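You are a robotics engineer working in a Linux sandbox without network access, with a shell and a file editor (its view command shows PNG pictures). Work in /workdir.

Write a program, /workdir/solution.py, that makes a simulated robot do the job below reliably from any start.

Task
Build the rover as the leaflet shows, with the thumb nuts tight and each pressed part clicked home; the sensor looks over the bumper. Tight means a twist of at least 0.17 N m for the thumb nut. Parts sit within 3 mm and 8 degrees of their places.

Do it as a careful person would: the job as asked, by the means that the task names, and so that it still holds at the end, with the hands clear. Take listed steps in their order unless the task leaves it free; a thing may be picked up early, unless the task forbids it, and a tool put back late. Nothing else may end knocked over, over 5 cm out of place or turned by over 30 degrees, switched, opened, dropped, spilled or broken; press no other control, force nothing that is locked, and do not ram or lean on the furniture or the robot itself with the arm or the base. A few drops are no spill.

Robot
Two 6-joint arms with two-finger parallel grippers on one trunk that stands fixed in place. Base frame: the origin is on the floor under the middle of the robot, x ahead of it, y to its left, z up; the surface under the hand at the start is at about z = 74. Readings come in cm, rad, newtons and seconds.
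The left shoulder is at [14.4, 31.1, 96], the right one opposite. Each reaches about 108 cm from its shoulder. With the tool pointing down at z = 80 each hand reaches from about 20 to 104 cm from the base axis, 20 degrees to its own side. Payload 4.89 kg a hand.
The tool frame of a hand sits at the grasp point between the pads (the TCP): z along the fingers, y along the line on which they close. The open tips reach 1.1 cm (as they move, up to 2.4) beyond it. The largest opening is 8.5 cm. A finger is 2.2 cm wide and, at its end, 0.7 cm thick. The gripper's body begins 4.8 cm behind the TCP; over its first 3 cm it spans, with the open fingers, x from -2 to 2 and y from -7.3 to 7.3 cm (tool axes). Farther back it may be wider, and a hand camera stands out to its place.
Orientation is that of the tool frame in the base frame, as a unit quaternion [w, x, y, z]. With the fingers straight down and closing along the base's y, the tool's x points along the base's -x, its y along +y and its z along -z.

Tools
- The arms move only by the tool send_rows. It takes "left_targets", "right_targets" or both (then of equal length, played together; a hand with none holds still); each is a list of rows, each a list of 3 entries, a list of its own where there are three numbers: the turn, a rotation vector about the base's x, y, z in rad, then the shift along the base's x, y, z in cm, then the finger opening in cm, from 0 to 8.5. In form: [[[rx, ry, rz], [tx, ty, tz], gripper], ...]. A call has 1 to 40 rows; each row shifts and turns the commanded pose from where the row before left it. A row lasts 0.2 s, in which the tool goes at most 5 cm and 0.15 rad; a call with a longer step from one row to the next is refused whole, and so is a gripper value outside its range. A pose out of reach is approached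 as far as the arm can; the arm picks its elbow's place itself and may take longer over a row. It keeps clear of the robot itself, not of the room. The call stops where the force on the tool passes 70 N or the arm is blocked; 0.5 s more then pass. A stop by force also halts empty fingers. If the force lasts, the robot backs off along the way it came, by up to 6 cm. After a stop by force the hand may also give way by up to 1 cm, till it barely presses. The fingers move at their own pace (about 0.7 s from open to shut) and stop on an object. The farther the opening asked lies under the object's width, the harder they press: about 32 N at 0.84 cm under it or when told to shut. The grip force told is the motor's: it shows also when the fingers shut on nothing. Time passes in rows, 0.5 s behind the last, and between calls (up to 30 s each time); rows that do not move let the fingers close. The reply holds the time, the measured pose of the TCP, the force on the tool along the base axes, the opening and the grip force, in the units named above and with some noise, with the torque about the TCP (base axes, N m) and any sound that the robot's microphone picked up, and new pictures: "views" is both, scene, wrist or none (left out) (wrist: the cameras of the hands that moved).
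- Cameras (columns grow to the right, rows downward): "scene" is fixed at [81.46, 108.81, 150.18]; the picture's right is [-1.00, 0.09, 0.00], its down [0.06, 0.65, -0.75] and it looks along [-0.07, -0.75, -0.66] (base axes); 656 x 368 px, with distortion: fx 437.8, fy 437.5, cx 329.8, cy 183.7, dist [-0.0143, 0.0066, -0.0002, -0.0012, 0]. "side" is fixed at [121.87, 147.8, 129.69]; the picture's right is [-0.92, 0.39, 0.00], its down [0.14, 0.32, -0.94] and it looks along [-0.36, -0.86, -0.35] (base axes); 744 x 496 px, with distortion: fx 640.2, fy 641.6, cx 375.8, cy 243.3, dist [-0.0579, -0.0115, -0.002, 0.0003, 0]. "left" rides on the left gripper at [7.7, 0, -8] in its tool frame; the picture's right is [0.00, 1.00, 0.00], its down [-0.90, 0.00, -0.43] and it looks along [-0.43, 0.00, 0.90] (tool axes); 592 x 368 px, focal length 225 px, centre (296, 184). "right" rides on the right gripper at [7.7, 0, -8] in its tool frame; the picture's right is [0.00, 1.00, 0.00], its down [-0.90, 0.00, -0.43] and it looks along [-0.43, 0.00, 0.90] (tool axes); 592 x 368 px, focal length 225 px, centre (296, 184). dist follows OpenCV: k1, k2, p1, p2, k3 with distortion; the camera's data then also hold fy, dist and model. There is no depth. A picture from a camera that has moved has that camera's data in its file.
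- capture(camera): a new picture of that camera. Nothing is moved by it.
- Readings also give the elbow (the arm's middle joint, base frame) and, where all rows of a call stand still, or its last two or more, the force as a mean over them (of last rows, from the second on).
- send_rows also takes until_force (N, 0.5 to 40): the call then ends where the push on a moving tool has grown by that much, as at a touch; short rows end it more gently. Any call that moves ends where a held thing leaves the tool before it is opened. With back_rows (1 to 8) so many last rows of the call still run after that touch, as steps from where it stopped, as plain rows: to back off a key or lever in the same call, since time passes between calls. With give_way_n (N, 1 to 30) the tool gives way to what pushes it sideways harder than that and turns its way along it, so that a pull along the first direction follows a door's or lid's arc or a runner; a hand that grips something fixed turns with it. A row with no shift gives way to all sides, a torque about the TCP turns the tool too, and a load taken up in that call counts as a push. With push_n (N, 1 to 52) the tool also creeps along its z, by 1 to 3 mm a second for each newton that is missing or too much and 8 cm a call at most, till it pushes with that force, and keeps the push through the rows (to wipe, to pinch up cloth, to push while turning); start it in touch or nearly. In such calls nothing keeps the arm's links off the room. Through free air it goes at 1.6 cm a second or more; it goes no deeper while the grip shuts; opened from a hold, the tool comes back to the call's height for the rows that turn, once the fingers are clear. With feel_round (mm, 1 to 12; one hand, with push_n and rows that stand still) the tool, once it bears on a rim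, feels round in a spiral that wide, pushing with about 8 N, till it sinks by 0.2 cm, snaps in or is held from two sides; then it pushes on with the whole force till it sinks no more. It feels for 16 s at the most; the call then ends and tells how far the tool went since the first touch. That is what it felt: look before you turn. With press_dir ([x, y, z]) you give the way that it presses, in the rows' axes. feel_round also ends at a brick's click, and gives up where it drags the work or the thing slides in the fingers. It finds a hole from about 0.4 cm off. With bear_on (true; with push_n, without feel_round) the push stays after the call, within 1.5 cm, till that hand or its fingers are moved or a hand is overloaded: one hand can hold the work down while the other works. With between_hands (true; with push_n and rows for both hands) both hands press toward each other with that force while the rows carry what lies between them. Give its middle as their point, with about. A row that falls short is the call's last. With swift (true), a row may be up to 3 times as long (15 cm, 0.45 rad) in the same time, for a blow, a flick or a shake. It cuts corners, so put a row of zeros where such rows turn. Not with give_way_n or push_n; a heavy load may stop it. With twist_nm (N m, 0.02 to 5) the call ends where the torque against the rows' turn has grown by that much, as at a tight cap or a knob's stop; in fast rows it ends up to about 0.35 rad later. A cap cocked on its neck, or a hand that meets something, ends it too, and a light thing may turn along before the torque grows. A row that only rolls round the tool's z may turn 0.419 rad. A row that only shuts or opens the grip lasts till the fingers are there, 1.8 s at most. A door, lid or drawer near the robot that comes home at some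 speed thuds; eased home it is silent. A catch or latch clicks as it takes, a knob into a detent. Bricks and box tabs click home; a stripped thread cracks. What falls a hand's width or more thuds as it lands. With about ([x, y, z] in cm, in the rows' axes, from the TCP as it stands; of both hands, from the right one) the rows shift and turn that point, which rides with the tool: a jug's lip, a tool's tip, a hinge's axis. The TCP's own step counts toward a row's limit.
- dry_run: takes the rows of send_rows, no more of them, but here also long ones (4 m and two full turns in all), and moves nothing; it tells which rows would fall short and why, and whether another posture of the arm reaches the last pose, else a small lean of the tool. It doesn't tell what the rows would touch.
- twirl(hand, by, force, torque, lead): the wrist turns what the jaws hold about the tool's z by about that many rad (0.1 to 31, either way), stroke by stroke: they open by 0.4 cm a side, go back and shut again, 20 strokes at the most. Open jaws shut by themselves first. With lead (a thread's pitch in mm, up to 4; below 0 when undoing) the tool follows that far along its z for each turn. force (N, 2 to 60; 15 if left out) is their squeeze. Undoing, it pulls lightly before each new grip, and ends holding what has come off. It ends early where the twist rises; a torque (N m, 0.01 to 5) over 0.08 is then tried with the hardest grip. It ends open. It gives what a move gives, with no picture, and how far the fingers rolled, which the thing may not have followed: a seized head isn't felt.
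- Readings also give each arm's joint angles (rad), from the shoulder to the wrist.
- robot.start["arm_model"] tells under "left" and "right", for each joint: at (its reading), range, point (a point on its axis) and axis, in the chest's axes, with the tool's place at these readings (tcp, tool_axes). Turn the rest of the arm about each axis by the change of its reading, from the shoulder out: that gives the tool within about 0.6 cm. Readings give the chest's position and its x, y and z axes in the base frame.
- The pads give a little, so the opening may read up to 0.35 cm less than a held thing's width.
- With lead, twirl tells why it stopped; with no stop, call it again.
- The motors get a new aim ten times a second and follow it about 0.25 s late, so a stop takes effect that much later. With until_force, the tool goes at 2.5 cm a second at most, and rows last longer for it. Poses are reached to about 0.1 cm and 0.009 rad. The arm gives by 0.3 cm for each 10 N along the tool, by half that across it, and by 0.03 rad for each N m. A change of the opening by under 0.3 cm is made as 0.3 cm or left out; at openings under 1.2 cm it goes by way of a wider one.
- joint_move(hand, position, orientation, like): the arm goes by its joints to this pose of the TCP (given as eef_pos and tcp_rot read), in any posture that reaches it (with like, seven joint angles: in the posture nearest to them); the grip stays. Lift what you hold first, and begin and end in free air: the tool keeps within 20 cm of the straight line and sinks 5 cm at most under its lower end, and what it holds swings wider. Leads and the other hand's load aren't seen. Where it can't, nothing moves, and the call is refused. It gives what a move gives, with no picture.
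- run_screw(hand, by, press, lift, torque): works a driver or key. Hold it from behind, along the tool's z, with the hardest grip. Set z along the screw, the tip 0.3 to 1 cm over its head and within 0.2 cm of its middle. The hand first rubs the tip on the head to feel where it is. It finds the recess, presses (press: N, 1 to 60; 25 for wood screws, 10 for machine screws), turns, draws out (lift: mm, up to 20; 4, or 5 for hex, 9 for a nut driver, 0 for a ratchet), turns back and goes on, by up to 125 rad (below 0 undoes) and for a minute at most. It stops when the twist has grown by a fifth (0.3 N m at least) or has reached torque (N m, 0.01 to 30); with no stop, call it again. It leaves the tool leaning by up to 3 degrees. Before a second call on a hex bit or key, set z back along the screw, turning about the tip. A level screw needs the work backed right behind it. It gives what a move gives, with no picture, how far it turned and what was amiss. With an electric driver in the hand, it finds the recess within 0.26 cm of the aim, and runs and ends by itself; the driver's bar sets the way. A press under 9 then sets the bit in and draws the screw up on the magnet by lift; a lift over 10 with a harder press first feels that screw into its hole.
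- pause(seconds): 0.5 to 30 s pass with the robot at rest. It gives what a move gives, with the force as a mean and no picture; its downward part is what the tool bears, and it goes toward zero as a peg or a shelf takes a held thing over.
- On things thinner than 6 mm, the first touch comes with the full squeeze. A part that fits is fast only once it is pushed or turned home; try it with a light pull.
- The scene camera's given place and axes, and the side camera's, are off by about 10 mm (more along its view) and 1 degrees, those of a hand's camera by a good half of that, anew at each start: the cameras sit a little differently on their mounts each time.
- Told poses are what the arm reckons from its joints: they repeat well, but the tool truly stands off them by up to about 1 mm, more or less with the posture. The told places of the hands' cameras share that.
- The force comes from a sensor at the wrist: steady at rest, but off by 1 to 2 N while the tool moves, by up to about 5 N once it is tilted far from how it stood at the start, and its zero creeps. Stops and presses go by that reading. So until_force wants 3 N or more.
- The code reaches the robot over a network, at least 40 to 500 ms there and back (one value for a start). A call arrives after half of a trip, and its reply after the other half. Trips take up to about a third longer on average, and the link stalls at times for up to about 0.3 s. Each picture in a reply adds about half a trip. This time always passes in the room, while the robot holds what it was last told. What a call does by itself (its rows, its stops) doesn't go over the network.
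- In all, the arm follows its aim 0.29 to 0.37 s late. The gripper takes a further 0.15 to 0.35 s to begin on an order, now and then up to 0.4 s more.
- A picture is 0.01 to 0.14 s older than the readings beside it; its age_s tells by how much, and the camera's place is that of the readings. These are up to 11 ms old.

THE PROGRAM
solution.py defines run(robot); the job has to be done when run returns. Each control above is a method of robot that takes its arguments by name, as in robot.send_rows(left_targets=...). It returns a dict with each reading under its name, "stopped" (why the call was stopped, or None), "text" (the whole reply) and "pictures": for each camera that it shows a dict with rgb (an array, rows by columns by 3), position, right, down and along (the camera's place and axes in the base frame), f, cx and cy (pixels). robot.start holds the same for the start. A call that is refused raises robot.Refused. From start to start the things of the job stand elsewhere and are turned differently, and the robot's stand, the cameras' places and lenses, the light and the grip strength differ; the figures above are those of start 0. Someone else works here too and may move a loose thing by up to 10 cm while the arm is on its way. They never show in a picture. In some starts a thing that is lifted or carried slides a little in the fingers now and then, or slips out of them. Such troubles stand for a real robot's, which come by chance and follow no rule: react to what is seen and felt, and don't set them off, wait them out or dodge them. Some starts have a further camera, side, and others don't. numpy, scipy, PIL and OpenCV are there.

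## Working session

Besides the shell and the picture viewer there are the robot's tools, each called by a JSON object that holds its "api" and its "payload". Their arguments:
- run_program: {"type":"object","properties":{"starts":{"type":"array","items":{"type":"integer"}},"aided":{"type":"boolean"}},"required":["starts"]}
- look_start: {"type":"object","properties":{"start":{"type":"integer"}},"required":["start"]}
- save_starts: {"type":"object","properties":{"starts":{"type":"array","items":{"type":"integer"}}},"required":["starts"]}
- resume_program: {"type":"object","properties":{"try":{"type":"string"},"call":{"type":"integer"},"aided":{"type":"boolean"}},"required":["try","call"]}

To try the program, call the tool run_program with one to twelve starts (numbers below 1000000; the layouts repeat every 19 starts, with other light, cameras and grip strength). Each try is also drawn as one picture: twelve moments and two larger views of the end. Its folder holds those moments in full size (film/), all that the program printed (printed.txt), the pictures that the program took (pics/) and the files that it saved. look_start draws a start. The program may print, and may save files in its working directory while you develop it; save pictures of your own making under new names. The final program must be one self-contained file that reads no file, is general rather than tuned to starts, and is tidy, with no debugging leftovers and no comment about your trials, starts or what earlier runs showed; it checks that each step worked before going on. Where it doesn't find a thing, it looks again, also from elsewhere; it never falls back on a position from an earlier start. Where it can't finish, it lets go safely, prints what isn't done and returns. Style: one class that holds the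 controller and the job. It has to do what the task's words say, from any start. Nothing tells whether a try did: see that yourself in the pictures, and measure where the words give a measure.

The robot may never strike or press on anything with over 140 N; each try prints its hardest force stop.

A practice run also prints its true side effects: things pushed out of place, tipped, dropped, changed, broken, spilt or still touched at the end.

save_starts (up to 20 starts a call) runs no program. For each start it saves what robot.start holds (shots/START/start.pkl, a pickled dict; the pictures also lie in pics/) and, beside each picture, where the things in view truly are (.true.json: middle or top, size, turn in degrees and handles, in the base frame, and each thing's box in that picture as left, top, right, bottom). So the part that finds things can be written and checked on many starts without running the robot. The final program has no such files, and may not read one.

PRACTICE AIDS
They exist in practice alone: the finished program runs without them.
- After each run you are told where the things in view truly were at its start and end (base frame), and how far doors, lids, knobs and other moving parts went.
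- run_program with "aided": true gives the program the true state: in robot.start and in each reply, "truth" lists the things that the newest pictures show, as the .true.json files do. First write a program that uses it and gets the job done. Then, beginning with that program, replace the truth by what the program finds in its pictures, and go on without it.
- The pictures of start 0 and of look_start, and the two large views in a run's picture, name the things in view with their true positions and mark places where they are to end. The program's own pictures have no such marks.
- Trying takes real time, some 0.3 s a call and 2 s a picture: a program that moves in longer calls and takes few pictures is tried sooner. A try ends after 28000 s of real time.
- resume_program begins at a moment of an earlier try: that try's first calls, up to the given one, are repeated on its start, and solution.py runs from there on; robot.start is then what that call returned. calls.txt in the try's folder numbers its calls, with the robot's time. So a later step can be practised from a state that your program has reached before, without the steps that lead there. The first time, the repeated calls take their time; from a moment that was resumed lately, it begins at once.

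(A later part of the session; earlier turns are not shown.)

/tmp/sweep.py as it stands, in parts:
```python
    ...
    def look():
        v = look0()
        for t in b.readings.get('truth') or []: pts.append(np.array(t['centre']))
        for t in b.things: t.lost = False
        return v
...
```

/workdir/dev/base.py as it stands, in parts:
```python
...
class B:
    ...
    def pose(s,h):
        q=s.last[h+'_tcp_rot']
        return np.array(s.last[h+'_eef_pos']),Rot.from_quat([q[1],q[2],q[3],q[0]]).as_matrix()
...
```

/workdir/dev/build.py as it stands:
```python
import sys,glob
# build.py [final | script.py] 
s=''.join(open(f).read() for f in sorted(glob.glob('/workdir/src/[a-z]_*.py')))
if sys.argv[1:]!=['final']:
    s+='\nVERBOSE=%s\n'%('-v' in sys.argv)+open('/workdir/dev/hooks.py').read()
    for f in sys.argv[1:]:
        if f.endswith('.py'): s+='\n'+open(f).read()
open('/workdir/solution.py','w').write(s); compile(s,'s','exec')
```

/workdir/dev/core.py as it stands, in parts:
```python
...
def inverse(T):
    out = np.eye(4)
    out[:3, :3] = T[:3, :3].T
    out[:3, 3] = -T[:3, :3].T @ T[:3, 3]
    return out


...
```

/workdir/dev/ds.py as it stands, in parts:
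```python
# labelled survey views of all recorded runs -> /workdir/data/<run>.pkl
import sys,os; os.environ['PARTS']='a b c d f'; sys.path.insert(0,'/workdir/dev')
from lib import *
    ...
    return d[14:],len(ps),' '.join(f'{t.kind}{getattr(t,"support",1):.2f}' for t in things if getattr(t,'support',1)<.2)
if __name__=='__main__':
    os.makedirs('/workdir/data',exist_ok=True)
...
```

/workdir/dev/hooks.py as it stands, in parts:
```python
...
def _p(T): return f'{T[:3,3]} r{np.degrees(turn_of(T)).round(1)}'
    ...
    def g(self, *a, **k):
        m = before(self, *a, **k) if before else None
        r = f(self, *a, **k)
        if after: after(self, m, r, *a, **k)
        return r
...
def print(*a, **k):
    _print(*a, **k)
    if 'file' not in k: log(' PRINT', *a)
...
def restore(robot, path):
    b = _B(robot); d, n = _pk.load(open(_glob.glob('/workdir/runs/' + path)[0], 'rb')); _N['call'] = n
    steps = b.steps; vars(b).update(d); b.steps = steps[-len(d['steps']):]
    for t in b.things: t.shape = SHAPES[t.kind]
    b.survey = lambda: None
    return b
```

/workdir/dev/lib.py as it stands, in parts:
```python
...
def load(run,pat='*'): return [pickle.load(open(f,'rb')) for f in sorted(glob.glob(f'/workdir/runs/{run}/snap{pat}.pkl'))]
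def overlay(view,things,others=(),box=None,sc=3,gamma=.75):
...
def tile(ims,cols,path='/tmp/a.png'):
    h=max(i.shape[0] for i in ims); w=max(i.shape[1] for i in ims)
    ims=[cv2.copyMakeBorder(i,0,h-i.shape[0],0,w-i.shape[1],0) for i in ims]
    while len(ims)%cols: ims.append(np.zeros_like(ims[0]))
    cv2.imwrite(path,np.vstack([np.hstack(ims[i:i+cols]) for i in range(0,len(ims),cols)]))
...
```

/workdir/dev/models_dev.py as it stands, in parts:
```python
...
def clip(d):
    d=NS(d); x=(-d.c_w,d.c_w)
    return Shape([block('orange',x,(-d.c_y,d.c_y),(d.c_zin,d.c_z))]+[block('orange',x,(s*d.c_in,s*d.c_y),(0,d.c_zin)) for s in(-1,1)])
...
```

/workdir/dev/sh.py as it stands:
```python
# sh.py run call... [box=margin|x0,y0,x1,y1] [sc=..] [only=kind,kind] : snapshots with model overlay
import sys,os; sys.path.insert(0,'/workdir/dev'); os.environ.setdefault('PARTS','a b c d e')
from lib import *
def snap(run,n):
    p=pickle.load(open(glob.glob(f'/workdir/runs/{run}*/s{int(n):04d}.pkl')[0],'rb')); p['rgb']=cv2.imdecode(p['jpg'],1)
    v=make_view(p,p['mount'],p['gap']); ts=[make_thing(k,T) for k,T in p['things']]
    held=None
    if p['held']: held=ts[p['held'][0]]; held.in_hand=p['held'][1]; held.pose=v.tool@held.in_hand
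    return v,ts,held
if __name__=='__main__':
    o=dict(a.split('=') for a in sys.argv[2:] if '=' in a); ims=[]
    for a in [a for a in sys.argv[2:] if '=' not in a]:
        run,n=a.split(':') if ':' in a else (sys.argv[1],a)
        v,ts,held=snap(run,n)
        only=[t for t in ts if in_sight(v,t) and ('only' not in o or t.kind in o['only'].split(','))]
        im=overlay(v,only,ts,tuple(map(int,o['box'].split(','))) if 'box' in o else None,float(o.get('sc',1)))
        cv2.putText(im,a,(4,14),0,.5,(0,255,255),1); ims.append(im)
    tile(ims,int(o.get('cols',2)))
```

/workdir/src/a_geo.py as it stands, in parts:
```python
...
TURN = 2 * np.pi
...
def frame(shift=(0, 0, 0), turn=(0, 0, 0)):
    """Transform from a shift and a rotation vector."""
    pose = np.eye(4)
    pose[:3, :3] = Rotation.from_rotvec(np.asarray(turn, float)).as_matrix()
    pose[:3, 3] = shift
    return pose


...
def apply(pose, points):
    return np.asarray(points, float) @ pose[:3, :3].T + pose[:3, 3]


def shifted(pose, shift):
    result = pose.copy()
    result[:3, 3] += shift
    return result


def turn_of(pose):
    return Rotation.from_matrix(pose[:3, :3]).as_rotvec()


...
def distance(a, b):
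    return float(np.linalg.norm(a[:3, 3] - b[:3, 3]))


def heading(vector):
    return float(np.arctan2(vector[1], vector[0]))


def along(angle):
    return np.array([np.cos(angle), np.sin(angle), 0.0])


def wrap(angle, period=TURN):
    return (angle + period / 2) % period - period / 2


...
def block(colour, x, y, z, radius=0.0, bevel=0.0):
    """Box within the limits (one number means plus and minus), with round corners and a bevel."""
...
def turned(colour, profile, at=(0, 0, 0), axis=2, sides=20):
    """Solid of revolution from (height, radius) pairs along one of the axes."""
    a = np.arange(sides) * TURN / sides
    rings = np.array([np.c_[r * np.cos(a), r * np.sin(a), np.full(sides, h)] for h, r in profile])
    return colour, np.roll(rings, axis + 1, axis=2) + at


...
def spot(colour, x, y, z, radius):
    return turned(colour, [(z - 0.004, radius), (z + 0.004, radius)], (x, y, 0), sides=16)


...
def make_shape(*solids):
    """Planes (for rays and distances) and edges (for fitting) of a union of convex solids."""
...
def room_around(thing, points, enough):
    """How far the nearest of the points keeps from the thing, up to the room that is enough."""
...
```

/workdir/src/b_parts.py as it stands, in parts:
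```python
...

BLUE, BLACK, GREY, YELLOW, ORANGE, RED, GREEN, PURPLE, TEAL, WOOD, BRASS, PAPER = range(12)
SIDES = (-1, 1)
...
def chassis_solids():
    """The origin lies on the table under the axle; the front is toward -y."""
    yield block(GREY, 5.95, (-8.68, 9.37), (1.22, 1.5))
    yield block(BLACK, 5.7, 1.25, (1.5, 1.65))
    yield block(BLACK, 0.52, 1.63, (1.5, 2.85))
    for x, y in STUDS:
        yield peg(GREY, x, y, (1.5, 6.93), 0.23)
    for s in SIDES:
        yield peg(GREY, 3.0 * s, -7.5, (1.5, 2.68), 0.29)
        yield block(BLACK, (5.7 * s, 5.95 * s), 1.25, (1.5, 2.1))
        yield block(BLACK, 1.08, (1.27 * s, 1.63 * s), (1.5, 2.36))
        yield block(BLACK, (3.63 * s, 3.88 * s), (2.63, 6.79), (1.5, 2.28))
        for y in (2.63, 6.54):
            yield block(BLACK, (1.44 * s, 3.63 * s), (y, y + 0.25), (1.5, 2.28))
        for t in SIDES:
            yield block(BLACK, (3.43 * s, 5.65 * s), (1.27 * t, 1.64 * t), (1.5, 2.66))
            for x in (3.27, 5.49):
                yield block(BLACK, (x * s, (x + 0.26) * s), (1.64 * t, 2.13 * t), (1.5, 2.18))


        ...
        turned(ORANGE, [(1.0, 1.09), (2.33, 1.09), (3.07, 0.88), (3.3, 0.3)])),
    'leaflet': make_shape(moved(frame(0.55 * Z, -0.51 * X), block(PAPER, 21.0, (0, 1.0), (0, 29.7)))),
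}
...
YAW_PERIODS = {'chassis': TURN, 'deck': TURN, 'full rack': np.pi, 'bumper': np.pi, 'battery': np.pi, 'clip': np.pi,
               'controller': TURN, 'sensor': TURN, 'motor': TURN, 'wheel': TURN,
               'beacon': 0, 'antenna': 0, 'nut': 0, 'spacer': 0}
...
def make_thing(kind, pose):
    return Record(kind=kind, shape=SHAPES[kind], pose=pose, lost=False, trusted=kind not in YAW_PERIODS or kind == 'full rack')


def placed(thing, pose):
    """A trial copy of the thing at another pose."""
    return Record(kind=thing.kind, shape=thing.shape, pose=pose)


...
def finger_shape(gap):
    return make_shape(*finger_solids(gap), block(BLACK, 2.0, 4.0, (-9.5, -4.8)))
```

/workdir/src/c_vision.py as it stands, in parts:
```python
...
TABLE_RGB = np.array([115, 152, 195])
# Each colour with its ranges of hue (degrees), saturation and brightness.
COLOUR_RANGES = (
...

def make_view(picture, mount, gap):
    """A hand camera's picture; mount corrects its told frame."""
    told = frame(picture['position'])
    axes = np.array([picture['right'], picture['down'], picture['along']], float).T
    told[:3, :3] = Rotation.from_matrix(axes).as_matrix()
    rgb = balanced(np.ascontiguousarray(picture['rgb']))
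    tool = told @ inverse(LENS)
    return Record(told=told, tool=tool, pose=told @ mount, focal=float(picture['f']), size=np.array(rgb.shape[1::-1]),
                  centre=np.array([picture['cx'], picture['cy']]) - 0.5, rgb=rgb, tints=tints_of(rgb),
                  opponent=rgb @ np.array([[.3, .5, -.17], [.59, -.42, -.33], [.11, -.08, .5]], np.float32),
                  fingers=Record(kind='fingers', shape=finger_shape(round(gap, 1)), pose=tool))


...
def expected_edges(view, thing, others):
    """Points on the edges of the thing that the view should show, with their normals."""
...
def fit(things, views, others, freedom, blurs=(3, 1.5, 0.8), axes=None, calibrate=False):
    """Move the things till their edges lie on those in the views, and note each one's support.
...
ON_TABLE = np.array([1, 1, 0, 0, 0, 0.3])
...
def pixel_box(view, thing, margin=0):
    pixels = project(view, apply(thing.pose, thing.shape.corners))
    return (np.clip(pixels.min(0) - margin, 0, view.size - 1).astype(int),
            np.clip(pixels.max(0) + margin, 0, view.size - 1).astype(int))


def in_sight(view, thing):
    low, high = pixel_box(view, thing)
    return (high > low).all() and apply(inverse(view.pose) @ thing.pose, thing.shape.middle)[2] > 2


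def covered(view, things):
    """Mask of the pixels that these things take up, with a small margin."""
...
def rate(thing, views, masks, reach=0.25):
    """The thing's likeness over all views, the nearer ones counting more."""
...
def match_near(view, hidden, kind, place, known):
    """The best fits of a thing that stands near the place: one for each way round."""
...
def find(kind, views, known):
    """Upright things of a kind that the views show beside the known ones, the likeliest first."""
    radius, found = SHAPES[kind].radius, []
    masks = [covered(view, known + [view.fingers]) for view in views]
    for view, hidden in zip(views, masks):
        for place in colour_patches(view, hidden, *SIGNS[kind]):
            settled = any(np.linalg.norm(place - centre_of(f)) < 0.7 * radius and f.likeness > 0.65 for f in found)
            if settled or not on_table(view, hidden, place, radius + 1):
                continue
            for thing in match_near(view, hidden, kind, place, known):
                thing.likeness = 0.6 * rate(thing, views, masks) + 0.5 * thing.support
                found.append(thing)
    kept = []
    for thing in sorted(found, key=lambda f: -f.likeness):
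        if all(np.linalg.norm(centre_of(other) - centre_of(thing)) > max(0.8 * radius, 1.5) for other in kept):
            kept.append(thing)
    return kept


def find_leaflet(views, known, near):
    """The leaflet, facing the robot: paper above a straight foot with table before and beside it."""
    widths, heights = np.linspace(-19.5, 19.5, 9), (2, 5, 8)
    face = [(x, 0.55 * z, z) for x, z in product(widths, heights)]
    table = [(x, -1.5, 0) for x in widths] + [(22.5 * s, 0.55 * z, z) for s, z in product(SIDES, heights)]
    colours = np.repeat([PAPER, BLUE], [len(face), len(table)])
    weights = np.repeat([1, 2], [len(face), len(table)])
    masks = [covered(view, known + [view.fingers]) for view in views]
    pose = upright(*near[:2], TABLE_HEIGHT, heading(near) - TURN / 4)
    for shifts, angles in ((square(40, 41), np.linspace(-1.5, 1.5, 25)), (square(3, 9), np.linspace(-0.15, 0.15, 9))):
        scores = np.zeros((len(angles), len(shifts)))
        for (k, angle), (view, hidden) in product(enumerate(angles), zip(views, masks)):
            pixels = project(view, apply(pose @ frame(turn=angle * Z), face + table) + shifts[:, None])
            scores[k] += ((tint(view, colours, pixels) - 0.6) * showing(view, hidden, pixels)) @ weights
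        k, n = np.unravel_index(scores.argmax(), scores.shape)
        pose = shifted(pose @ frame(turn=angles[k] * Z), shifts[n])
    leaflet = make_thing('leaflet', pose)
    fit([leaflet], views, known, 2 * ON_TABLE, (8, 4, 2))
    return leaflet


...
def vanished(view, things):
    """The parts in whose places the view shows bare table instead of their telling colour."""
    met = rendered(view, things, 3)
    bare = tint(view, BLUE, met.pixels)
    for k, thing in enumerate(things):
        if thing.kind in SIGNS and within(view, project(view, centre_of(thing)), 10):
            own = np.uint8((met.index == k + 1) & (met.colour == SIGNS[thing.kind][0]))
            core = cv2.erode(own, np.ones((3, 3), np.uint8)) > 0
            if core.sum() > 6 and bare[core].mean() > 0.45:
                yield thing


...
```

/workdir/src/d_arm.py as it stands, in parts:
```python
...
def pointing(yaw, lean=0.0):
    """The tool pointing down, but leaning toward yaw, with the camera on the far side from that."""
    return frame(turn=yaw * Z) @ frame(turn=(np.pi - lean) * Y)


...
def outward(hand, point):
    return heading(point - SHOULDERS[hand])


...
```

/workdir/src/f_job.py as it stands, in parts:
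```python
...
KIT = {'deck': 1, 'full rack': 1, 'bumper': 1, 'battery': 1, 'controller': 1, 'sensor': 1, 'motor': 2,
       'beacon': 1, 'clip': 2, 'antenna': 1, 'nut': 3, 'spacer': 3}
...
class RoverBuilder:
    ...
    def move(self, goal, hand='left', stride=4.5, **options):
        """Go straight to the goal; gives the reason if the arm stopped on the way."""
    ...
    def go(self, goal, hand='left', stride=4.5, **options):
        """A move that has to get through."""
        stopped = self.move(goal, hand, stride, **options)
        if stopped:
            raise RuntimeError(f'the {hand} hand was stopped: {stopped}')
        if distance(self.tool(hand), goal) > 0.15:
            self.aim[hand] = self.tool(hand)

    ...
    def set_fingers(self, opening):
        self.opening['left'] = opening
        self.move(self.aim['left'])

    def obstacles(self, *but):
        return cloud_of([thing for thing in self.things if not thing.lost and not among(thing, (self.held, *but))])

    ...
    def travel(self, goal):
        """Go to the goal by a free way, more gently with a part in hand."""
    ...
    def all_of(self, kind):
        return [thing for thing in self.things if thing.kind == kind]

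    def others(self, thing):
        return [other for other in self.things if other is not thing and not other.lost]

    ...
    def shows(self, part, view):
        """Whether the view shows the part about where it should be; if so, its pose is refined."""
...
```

View /tmp/a.png

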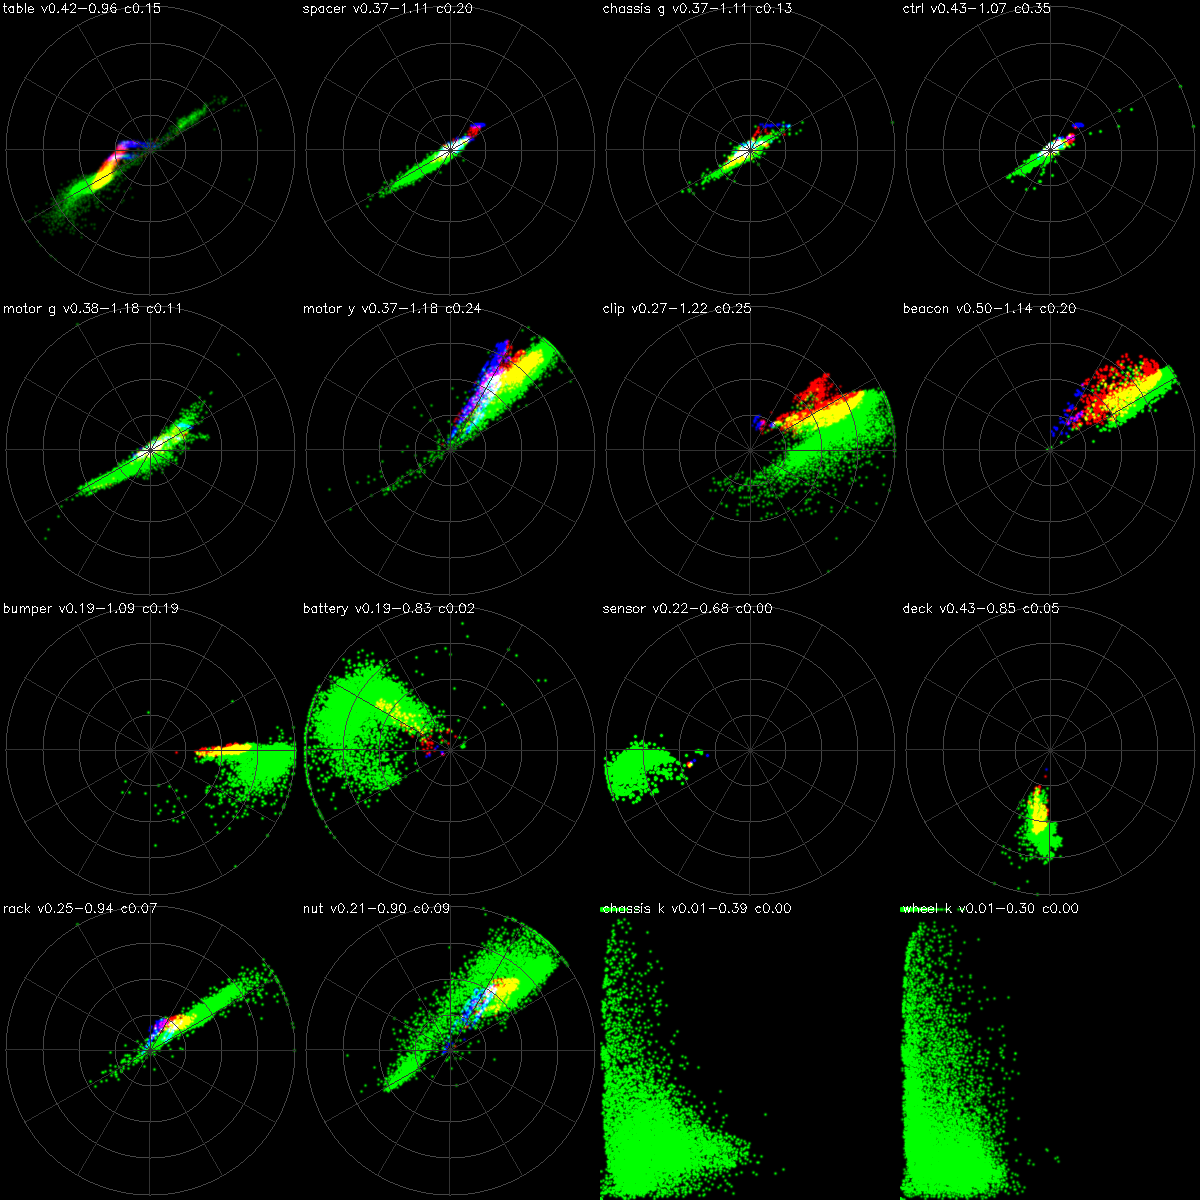

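```bash
cd /workdir; python3 - <<'E'
import re
s=open('src/c_vision.py').read()
a=s.index("# Each colour with its ranges"); b=s.index("def make_view")
new='''# Ranges of hue (degrees), saturation and brightness for the colours; overexposed pixels have a brightness of their own.
ANY_HUE, BRIGHTEST, GLARE = (0, 360), 1.0, (1.15, 9)
COLOUR_RANGES = (
    (BLUE, (198, 228), (0.27, 0.8), (0.27, 9)), (BLUE, (150, 228), (0.08, 0.8), GLARE),
    (BLACK, ANY_HUE, (-1, 9), (-1, 0.35)),
    (GREY, ANY_HUE, (-1, 0.23), (0.33, 1.15)), (GREY, ANY_HUE, (-1, 0.1), GLARE), (GREY, (0, 80), (-1, 0.28), GLARE),
    (YELLOW, (40, 70), (0.4, 9), (0.3, 9)), (YELLOW, (42, 75), (0.15, 9), GLARE),
    (ORANGE, (6, 38), (0.38, 9), (0.25, 9)), (ORANGE, (12, 46), (0.2, 9), GLARE),
    (WOOD, (25, 52), (0.18, 0.78), (0.22, 9)), (WOOD, (28, 85), (0.07, 0.45), GLARE),
    (BRASS, (35, 110), (0.2, 9), (0.18, 9)), (BRASS, ANY_HUE, (-1, 0.25), (0.93, 9)),
    (RED, (342, 368), (0.28, 9), (0.18, 9)), (GREEN, (120, 169), (0.27, 9), (0.17, 9)),
    (TEAL, (169, 198), (0.45, 9), (0.17, 9)), (PURPLE, (243, 285), (0.24, 9), (0.22, 9)))


def tints_of(rgb, glare):
    """For each pixel and colour, how well they agree, from 0 to 255."""
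    def band(offset, limits, softness):
        return np.uint8(255 * np.clip(0.5 + (np.ptp(limits) / 2 - abs(offset)) / softness, 0, 1))

    level = np.arange(256) / 255
    hue, saturation, value = cv2.split(cv2.cvtColor(np.uint8(np.minimum(rgb / 1.3, 255)), cv2.COLOR_RGB2HSV_FULL))
    value = np.where(glare, np.uint8(255), np.minimum(value, 200))
    tints = np.zeros((BRASS + 1,) + hue.shape, np.uint8)
    for colour, hues, saturations, values in COLOUR_RANGES:
        tints[colour] = np.maximum(tints[colour], np.minimum.reduce([
            cv2.LUT(hue, band(wrap(360 * level - np.mean(hues), 360) * (hues != ANY_HUE), hues, 8)),
            cv2.LUT(saturation, band(level - np.mean(saturations), saturations, 0.12)),
            cv2.LUT(value, band(1.3 * level - np.mean(values), values, 0.14))]))
    return tints


def balanced(rgb, glare):
    """The picture scaled so that the table top has its usual colour, and so that glaring white stays white."""
    hue, saturation, value = cv2.split(cv2.cvtColor(rgb, cv2.COLOR_RGB2HSV))
    table = (hue > 92) & (hue < 118) & (saturation > 50) & (value > 70)
    gain = np.ones(3)
    if (table & ~glare).sum() > 500:
        gain = TABLE_RGB / np.median(rgb[table & ~glare], axis=0)
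        gain *= TABLE_RGB[0] / np.median(gain[0] * rgb[table, 0])
    return np.float32(np.where(rgb.min(2, keepdims=True) > 248, 255 * gain.max(), rgb * gain))


'''
s=s[:a]+new.replace('ANY_HUE, BRIGHTEST, GLARE = (0, 360), 1.0, (1.15, 9)','ANY_HUE, GLARE = (0, 360), (1.15, 9)')+s[b:]
s=s.replace("""    rgb = balanced(np.ascontiguousarray(picture['rgb']))
""","""    glare = picture['rgb'].max(2) > 248
    rgb = balanced(np.ascontiguousarray(picture['rgb']), glare)
""").replace("tints=tints_of(rgb)","tints=tints_of(rgb, glare)").replace("[PAPER, BLUE]","[GREY, BLUE]")
open('src/c_vision.py','w').write(s)
s=open('src/b_parts.py').read()
s=s.replace(", BRASS, PAPER = range(12)",", BRASS = range(11)").replace("block(PAPER,","block(GREY,")
open('src/b_parts.py','w').write(s)
E
cat > dev/sv.py <<'E'
# offline replay of find() on the labelled surveys: weakest true find / strongest false one per kind
import sys,os; os.environ['PARTS']='a b c d f'; sys.path.insert(0,'/workdir/dev')
from lib import *
from multiprocessing import Pool
cv2.setNumThreads(1)
def data(n):
    D=pickle.load(open(f'/workdir/data/{n}.pkl','rb'))
    for p in D['ps']: p['rgb']=cv2.imdecode(p['jpg'],1)
    return [make_view(p,D['mount'],p['gap']) for p in D['ps']],[make_thing(k,T) for k,T in D['things']]
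def one(n):
    views,ref=data(n); known=[t for t in ref if t.kind=='leaflet']; out={}
    for kind in ['chassis',*KIT]:
        if os.environ.get('ONLY') and kind not in os.environ['ONLY'].split(','): f=[]
        else: f=find(kind,views[:2] if kind=='chassis' else views[:6],known)
        true=[make_thing(kind,t.pose) for t in ref if t.kind==kind.replace('full ','')]
        ok=lambda a,t:distance(a.pose,t.pose)<1.0 and (not YAW_PERIODS[kind] or abs(wrap(heading(a.pose[:3,0])-heading(t.pose[:3,0]),YAW_PERIODS[kind]))<.25)
        out[kind]=min(max([a.likeness for a in f if ok(a,t)],default=0) for t in true),max([a.likeness for a in f if not any(ok(a,t) for t in true)],default=0)
        known+=true
    return n,out
if __name__=='__main__':
    ns=sys.argv[1:] or sorted(f.split('/')[-1][:-4] for f in glob.glob('/workdir/data/*.pkl'))
    with Pool(2) as P: R=P.map(one,ns,1)
    for kind in R[0][1]:
        a=np.array([r[1][kind] for r in R]); o=a[:,0].argsort()[:4]; m=(a[:,0]-a[:,1]).argmin()
        if a.any(): print(f'{kind:11s} mean {a[:,0].mean():.2f} worst',' '.join(f'{a[i,0]:.2f}({R[i][0]})' for i in o),f' rival {a[:,1].max():.2f}({R[a[:,1].argmax()][0]}) margin {a[m,0]-a[m,1]:.2f}({R[m][0]})')
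E
export OMP_NUM_THREADS=1 MALLOC_TRIM_THRESHOLD_=1000000000 MALLOC_MMAP_THRESHOLD_=1000000000; time python3 dev/sv.py
```

```text
chassis     mean 0.89 worst 0.75(157) 0.79(48) 0.84(51) 0.84(49)  rival 0.24(46) margin 0.57(157)
deck        mean 0.79 worst 0.72(49) 0.73(157) 0.73(148) 0.74(104)  rival 0.00(104) margin 0.72(49)
full rack   mean 0.63 worst 0.45(51) 0.47(48) 0.51(28) 0.54(157)  rival 0.49(155) margin 0.09(28)
bumper      mean 0.87 worst 0.39(48) 0.75(49) 0.79(51) 0.81(40)  rival 0.21(39) margin 0.39(48)
battery     mean 0.68 worst 0.54(157) 0.56(48) 0.56(150) 0.58(49)  rival 0.20(155) margin 0.54(157)
controller  mean 0.86 worst 0.72(157) 0.75(49) 0.76(51) 0.77(53)  rival 0.43(19) margin 0.37(19)
sensor      mean 0.65 worst 0.00(28) 0.48(157) 0.54(49) 0.58(51)  rival 0.67(28) margin -0.67(28)
motor       mean 0.65 worst 0.55(48) 0.55(51) 0.61(132) 0.63(49)  rival 0.55(42) margin 0.12(42)
beacon      mean 0.83 worst 0.66(143) 0.69(152) 0.70(49) 0.75(19)  rival 0.51(40) margin 0.28(49)
clip        mean 0.68 worst 0.37(48) 0.55(143) 0.57(49) 0.59(150)  rival 0.33(145) margin 0.37(48)
antenna     mean 0.73 worst 0.53(49) 0.61(51) 0.65(28) 0.65(46)  rival 0.59(53) margin 0.09(53)
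nut         mean 0.72 worst 0.51(49) 0.62(51) 0.66(157) 0.66(19)  rival 0.57(19) margin 0.09(19)
spacer      mean 0.73 worst 0.48(51) 0.53(132) 0.56(48) 0.57(49)  rival 0.43(40) margin 0.26(53)
real	4m45.973s
user	8m44.674s
sys	0m4.386s
```

```bash
cd /workdir; cat > /tmp/t.py <<'E'
import sys; sys.path.insert(0,'/workdir/dev')
from sv import *
views,ref=data(28); t=[t for t in ref if t.kind=='sensor'][0]; known=[r for r in ref if r.kind in('leaflet','chassis','deck','controller')]
f=find('sensor',views[:6],known); print(t.pose[:3,3],heading(t.pose[:3,0]),[(a.pose[:3,3],heading(a.pose[:3,0]),a.likeness,a.support) for a in f])
ims=[overlay(v,[x],[],20,290) for v in views if in_sight(v,t) and len(expected_edges(v,t,[]).points)>5 for x in(t,f[0])][:4]
views,ref=data(48); v=views[0]
pal=np.array([(200,130,80),(0,0,0),(160,160,160),(0,255,255),(0,128,255),(0,0,255),(0,200,0),(200,0,150),(200,200,0),(120,180,220),(0,140,170)])
box=np.s_[100:245,330:475]
ims+=[cv2.resize(np.uint8(x[box]),(290,290),interpolation=0) for x in(np.clip(v.rgb[...,::-1]*.8,0,255),v.tints[BLUE],v.tints[ORANGE],v.tints[RED])]
ims=[i if i.ndim==3 else cv2.cvtColor(i,cv2.COLOR_GRAY2BGR) for i in ims]
tile(ims,4)
for t in ref:
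    if t.kind in('clip','bumper'):
        ms=[covered(v,[v.fingers]) for v in views[:6]]; fit([t],views[:1],[],ON_TABLE); print(t.kind,t.support,[round(rate(t,[v],[m]),2) for v,m in zip(views,ms)])
E
python3 /tmp/t.py
```

```text
[48.216  5.308 74.   ] -2.3398067368543485 [(array([48.5  ,  5.025, 74.   ]), -2.0708437047117654, np.float64(0.674059827549319), np.float64(0.7817219747516679))]
clip 0.3644060824075532 [np.float64(0.35), 0.0, 0.0, np.float64(0.59), np.float64(0.09), np.float64(0.0)]
clip 0.4587265692850956 [np.float64(0.45), np.float64(0.02), 0.0, np.float64(0.53), np.float64(-0.17), np.float64(-0.14)]
bumper 0.6974077744931862 [np.float64(0.72), 0.0, 0.0, np.float64(0.32), np.float64(0.39), np.float64(0.02)]
```

View /tmp/a.png

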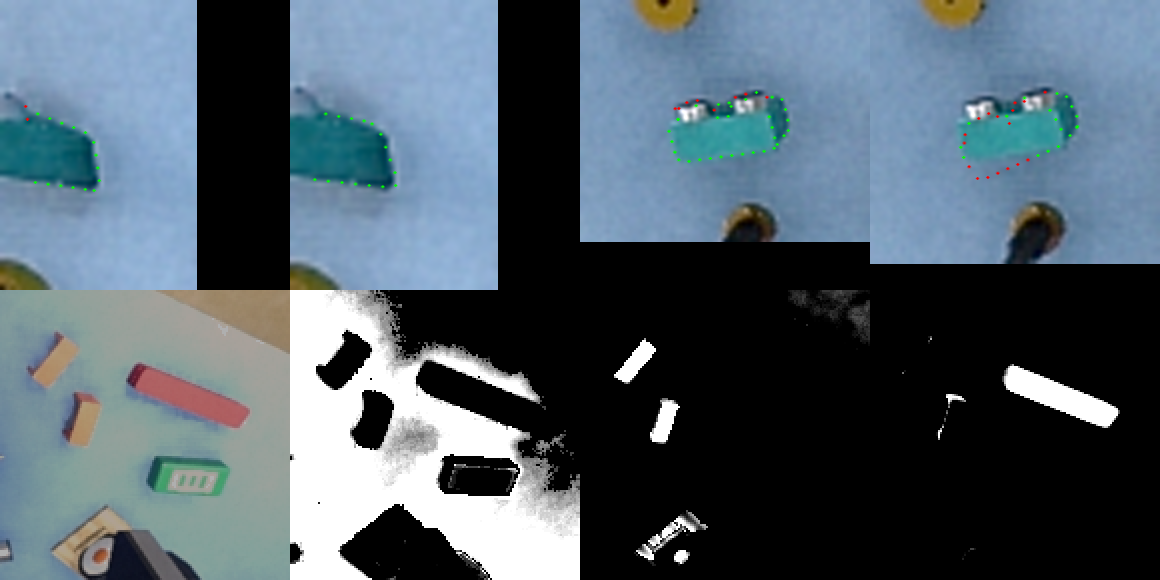

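```bash
cd /workdir; python3 - <<'E'
s=open('src/c_vision.py').read()
s=s.replace("""            cv2.LUT(value, band(1.3 * level - np.mean(values), values, 0.14))]))
    return tints""","""            cv2.LUT(value, band(1.3 * level - np.mean(values), values, 0.14))]))
    tints[BLUE] = np.maximum(tints[BLUE], glare * tints[GREY] // 2)
    return tints""")
s=s.replace("bare[core].mean() > 0.45","bare[core].mean() > 0.55")
s=s.replace("""            for thing in match_near(view, hidden, kind, place, known):
                thing.likeness""","""            for thing in match_near(view, hidden, kind, place, known):
                fit([thing], views, known, ON_TABLE)
                thing.likeness""")
open('src/c_vision.py','w').write(s)
E
export OMP_NUM_THREADS=1 MALLOC_TRIM_THRESHOLD_=1000000000 MALLOC_MMAP_THRESHOLD_=1000000000; time python3 dev/sv.py
```

```text
chassis     mean 0.87 worst 0.74(157) 0.76(48) 0.83(49) 0.83(19)  rival 0.27(46) margin 0.57(157)
deck        mean 0.76 worst 0.68(49) 0.71(148) 0.72(51) 0.72(19)  rival 0.00(104) margin 0.68(49)
full rack   mean 0.59 worst 0.42(51) 0.45(48) 0.45(28) 0.49(35)  rival 0.34(28) margin 0.11(28)
bumper      mean 0.83 worst 0.61(48) 0.67(49) 0.70(51) 0.72(150)  rival 0.06(39) margin 0.61(48)
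battery     mean 0.62 worst 0.44(150) 0.50(157) 0.51(143) 0.52(49)  rival 0.16(155) margin 0.44(150)
controller  mean 0.85 worst 0.73(49) 0.73(157) 0.76(51) 0.77(19)  rival 0.31(49) margin 0.42(49)
sensor      mean 0.66 worst 0.51(157) 0.55(49) 0.58(51) 0.60(19)  rival 0.00(104) margin 0.51(157)
motor       mean 0.62 worst 0.51(51) 0.53(48) 0.57(132) 0.60(143)  rival 0.30(155) margin 0.30(132)
beacon      mean 0.81 worst 0.62(143) 0.69(152) 0.70(49) 0.72(19)  rival 0.47(46) margin 0.34(49)
clip        mean 0.63 worst 0.28(48) 0.49(143) 0.53(51) 0.54(150)  rival 0.29(145) margin 0.35(143)
antenna     mean 0.73 worst 0.52(49) 0.62(51) 0.66(157) 0.66(40)  rival 0.30(24) margin 0.32(49)
nut         mean 0.69 worst 0.46(49) 0.59(51) 0.63(19) 0.64(157)  rival 0.36(132) margin 0.31(132)
spacer      mean 0.68 worst 0.37(51) 0.46(48) 0.47(49) 0.47(132)  rival 0.43(40) margin 0.23(49)
real	6m26.864s
user	12m3.217s
sys	0m1.185s
```

```bash
cd /workdir; cat > /tmp/e.py <<'E'
def run(robot):
    b = restore(robot, '021_start39/state_00_motor.pkl')
    for kind, top, lean in (('motor', (0.45, 0, 2.4), 0), ('battery', (0, 0, 2.2), 0.5), ('bumper', (0, 0, 2.2), 0), ('nut', (0, 0, 1.2), 0), ('controller', (0, 0.5, 2.08), 0), ('clip', (0, 0, 3.1), 0.5), ('motor', (-1.8, 0, 2.4), 0.9)):
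        part = b.all_of(kind)[0 if lean < .8 else 1]; p = apply(part.pose, top); yaw = outward('left', p); cloud = b.obstacles(part)
        tool = pointing(yaw, lean); g = finger_shape(0.0); pts = apply(tool, g.ends[:, 0]); low = pts[pts[:, 2] < pts[:, 2].min() + 0.05].mean(0)
        tool = shifted(tool, p - low)
        way = max((2.5 * along(a) for a in np.arange(12) * TURN / 12), key=lambda w: room_around(placed(part, shifted(part.pose, w)), cloud, 3) - 0.1 * w @ along(yaw))
        try:
            b.opening['left'] = 0; b.travel(shifted(tool, 3 * Z)); v = b.look(); b.shows(part, v); p0 = part.pose
            b.move(shifted(tool, -0.5 * Z), stride=0.25, until_force=4)
            b.move(shifted(b.aim['left'], way), stride=0.3, push_n=5, press_dir=[0, 0, -1]); b.aim['left'] = b.tool()
            b.go(shifted(b.aim['left'], 4 * Z)); b.set_fingers(6); v = b.look()
            f = find(kind, [v], b.others(part)); f = min(f, key=lambda t: distance(t.pose, p0)); part.pose = f.pose
            print(kind, lean, 'asked', way, 'got', _p(frame(f.pose[:3, 3] - p0[:3, 3], turn_of(f.pose @ inverse(p0)))), round(f.likeness, 2))
        except (RuntimeError, ValueError) as e: print(kind, e)
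        for t in b.things: t.lost = False
E
python3 dev/build.py /tmp/e.py; grep -m1 "^==" runs/021_start39/log.txt
```

```text
== 00_motor after call 18 cpu 18 wall 87
```

{"api": "resume_program", "payload": {"try": "021_start39", "call": 18}}

```text
start 39: the program ran to its end; ended at 118 s after 44 calls; force stops 0; side effects: none; picture: runs/026_start39/film.png
truly, at the start (base frame, cm): rover chassis middle [83.5, 30.6, 77.4], turned -142.0 degrees; gear motor middle [99.6, 31.8, 75.2], turned 65.0 degrees; gear motor middle [94.9, 40.3, 75.2], turned 62.0 degrees; rover battery middle [104.1, 60.0, 75.1], turned -164.0 degrees; spacer middle [66.9, 27.5, 75.8], turned -97.0 degrees; spacer middle [60.0, 24.6, 75.8], turned -165.0 degrees; spacer middle [58.0, 30.4, 75.8], turned -137.0 degrees; rover deck middle [71.6, 14.5, 76.3], turned -142.0 degrees; motor clip middle [92.9, 48.4, 75.5], turned -131.0 degrees; rover wheel middle [111.6, 51.8, 77.6], turned -49.0 degrees; motor clip middle [84.5, 48.3, 75.5], turned -109.0 degrees; rover wheel middle [107.2, 48.3, 77.6], turned -49.0 degrees; bumper middle [92.8, 59.8, 75.1], turned -116.0 degrees; thumb nut middle [57.4, 17.1, 74.6], turned -144.0 degrees; thumb nut middle [49.3, 14.4, 74.6], turned -144.0 degrees; thumb nut middle [43.2, 2.4, 74.6], turned -153.0 degrees
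truly, at the end (base frame, cm): rover chassis middle [83.5, 30.6, 77.4], turned -142.0 degrees; gear motor middle [99.6, 31.8, 75.2], turned 65.0 degrees; gear motor middle [92.6, 40.3, 75.2], turned 62.0 degrees; rover battery middle [101.7, 60.0, 75.1], turned -164.0 degrees; spacer middle [66.9, 27.5, 75.8], turned -97.0 degrees; spacer middle [60.0, 24.6, 75.8], turned -165.0 degrees; spacer middle [58.0, 30.4, 75.8], turned -137.0 degrees; rover deck middle [71.6, 14.5, 76.3], turned -142.0 degrees; motor clip middle [92.9, 50.9, 75.5], turned -131.0 degrees; rover wheel middle [111.6, 51.8, 77.6], turned -49.0 degrees; motor clip middle [84.5, 48.3, 75.5], turned -109.0 degrees; rover wheel middle [107.2, 48.3, 77.6], turned -49.0 degrees; bumper middle [90.4, 59.8, 75.1], turned -116.0 degrees; thumb nut middle [57.4, 17.1, 74.6], turned -144.0 degrees; thumb nut middle [47.2, 15.6, 74.6], turned -144.0 degrees; thumb nut middle [43.2, 2.4, 74.6], turned -153.0 degrees
motor the hand has no free way
battery 0.5 asked [-2.5  0.   0. ] got [-2.3  -0.03  0.  ] r[0.  0.  0.2] 0.88
bumper 0 asked [-2.5  0.   0. ] got [-2.39 -0.05 -0.  ] r[ 0.  -0.  -0.1] 0.98
nut 0 asked [-2.17  1.25  0.  ] got [-2.14  1.19  0.  ] r[-0.  -0.   6.3] 0.88
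controller 0 asked [-2.17  1.25  0.  ] got [-2.08  1.18  0.  ] r[-0. -0.  0.] 1.05
clip 0.5 asked [0.  2.5 0. ] got [ 0.06  2.47 -0.  ] r[0. 0. 0.] 0.87
motor 0.9 asked [-2.5  0.   0. ] got [-2.31  0.03 -0.  ] r[-0.   0.   0.4] 0.64
```

```bash
cd /workdir; cat dev/drop.py; cat > /tmp/t.py <<'E'
import sys; sys.path.insert(0,'/workdir/dev'); import os; os.environ['PARTS']='a b c'
from sh import *
def nut(h,r,R=1.22): return make_shape(turned(BRASS,[(h,R),(1.2,R)]),turned(BRASS,[(0,r),(h,r)]),*[spot(BLACK,0,0,z,.25) for z in(0,1.2)])
S=[snap('021_start40',n) for n in(317,326,334,343)]
P=[(46.5,13.5,74.6),(86.7,37.9,82.1),(86.7,37.9,80.0),(86.6,38,80.0)]
def trial(sh,show=False):
    out=[];ims=[]
    for (v,ts,_),p in zip(S,P):
        t=Record(kind='nut',shape=sh,pose=frame(p,np.pi*X)@frame(-.6*Z)); o=[x for x in ts if x.kind!='nut']
        fit([t],[v],o,np.array([1,1,0,0,0,0])); out.append(t.support)
        if show: ims.append(overlay(v,[t],o,10,290))
    return out,ims
R=sorted((-np.mean(trial(nut(h,r,R))[0][:2]),h,r,R) for h in(.2,.25,.3,.35,.4,.45,.5) for r in(.6,.65,.7,.75,.8) for R in(1.2,1.25))
print(R[:6]); ims=trial(nut(*R[0][1:]),True)[1]
for n in (88,92,96,100):
    f=sorted(glob.glob('/workdir/runs/021_start53/s00[6-9]*.pkl'))
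print([x[-8:-4] for x in f])
for n in [int(x[-8:-4]) for x in f][-4:]:
    v,ts,_=snap('021_start53',n); m=[t for t in ts if t.kind=='motor'][1]
    m=min([t for t in ts if t.kind=='motor'],key=lambda t:distance(t.pose,v.tool)); lo,hi=pixel_box(v,m,5)
    c=np.uint8(np.clip(v.rgb[lo[1]:hi[1],lo[0]:hi[0],::-1],0,255)); ims.append(cv2.resize(c,None,fx=290/max(c.shape),fy=290/max(c.shape),interpolation=cv2.INTER_CUBIC))
tile(ims,4)
E
python3 /tmp/t.py
```

```text
def drop_test(b, kinds):
    for kind, forced in kinds:
        part = min(b.all_of(kind), key=lambda t: t.pose[0, 3]); b.step = Record(part=part, pressed=False)
        _save(b, f'drop_{kind}{int(forced)}')
        try:
            for _ in range(3):
                b.find_lost()
                if b.pick(part, carrying_grip(part, b.obstacles(part))): break
            cloud = b.obstacles()
            spots = [s for s in b.free_places(part) if np.linalg.norm(s[:2] - (6, 42)) < 78]
            spot = max(spots, key=lambda s: min(np.linalg.norm((cloud - s)[:, :2], axis=1).min(), 13) - 0.02 * np.linalg.norm(s[:2] - (62, 8)))
            out = outward('left', spot)
            if forced:
                part.in_hand = righted(kind, part.in_hand, -Z)
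                l0 = landing(kind, part.in_hand)[0]
                tool = shifted(pointing(out + 2.4, -1.1 if l0 > -.3 else .6), spot + 5 * Z)
                b.travel(tool); b.held = None; b.set_fingers(8.5); b.go(backed(tool, 5))
            else:
                tool = shifted(pointing(out, landing(kind, part.in_hand)[0]), spot + 9 * Z); d = along(out)
                b.travel(shifted(tool, -12 * d)); b.held = None
                b.call('send_rows', left_targets=[[[0, 0, 0], (2.5 * d).tolist(), float(b.opening['left'] if k < 2 else 8.5)] for k in range(7)])
                b.opening['left'] = 8.5; b.aim['left'] = b.tool()
            part.pose, part.lost = b.tool() @ part.in_hand, True
            log(' DROPPED', kind, 'spot', spot)
            for _ in range(4):
                b.find_lost()
                if part.pose[2, 2] > 0.98: break
                g = carrying_grip(part, b.obstacles(part))
                if g is None: raise RuntimeError('no grip')
                if b.pick(part, g): b.set_down(); part.lost = True
            log(' RESULT', kind, part.pose[:3, 3], part.pose[2, 2].round(2))
        except RuntimeError as e:
            print(kind, 'trouble', e)
            try: b.get_clear()
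            except RuntimeError as e: print('again', e)
            part.lost = False
def run(robot):
    b = RoverBuilder(robot); b.survey(); b.survey = lambda: None
    for where, kinds in DROPS:
        if np.linalg.norm(b.things[0].pose[:2, 3] - where) < 0.5:
            return drop_test(b, kinds)
    b.build()
[(np.float64(-0.5543764409170884), 0.3, 0.7, 1.2), (np.float64(-0.5509139729294351), 0.25, 0.7, 1.2), (np.float64(-0.5447767924130176), 0.3, 0.65, 1.2), (np.float64(-0.5447650127355668), 0.3, 0.75, 1.2), (np.float64(-0.544476708545371), 0.25, 0.65, 1.2), (np.float64(-0.5438868145072056), 0.25, 0.6, 1.2)]
['0065', '0067', '0070', '0072', '0074', '0083', '0091', '0093', '0098']
```

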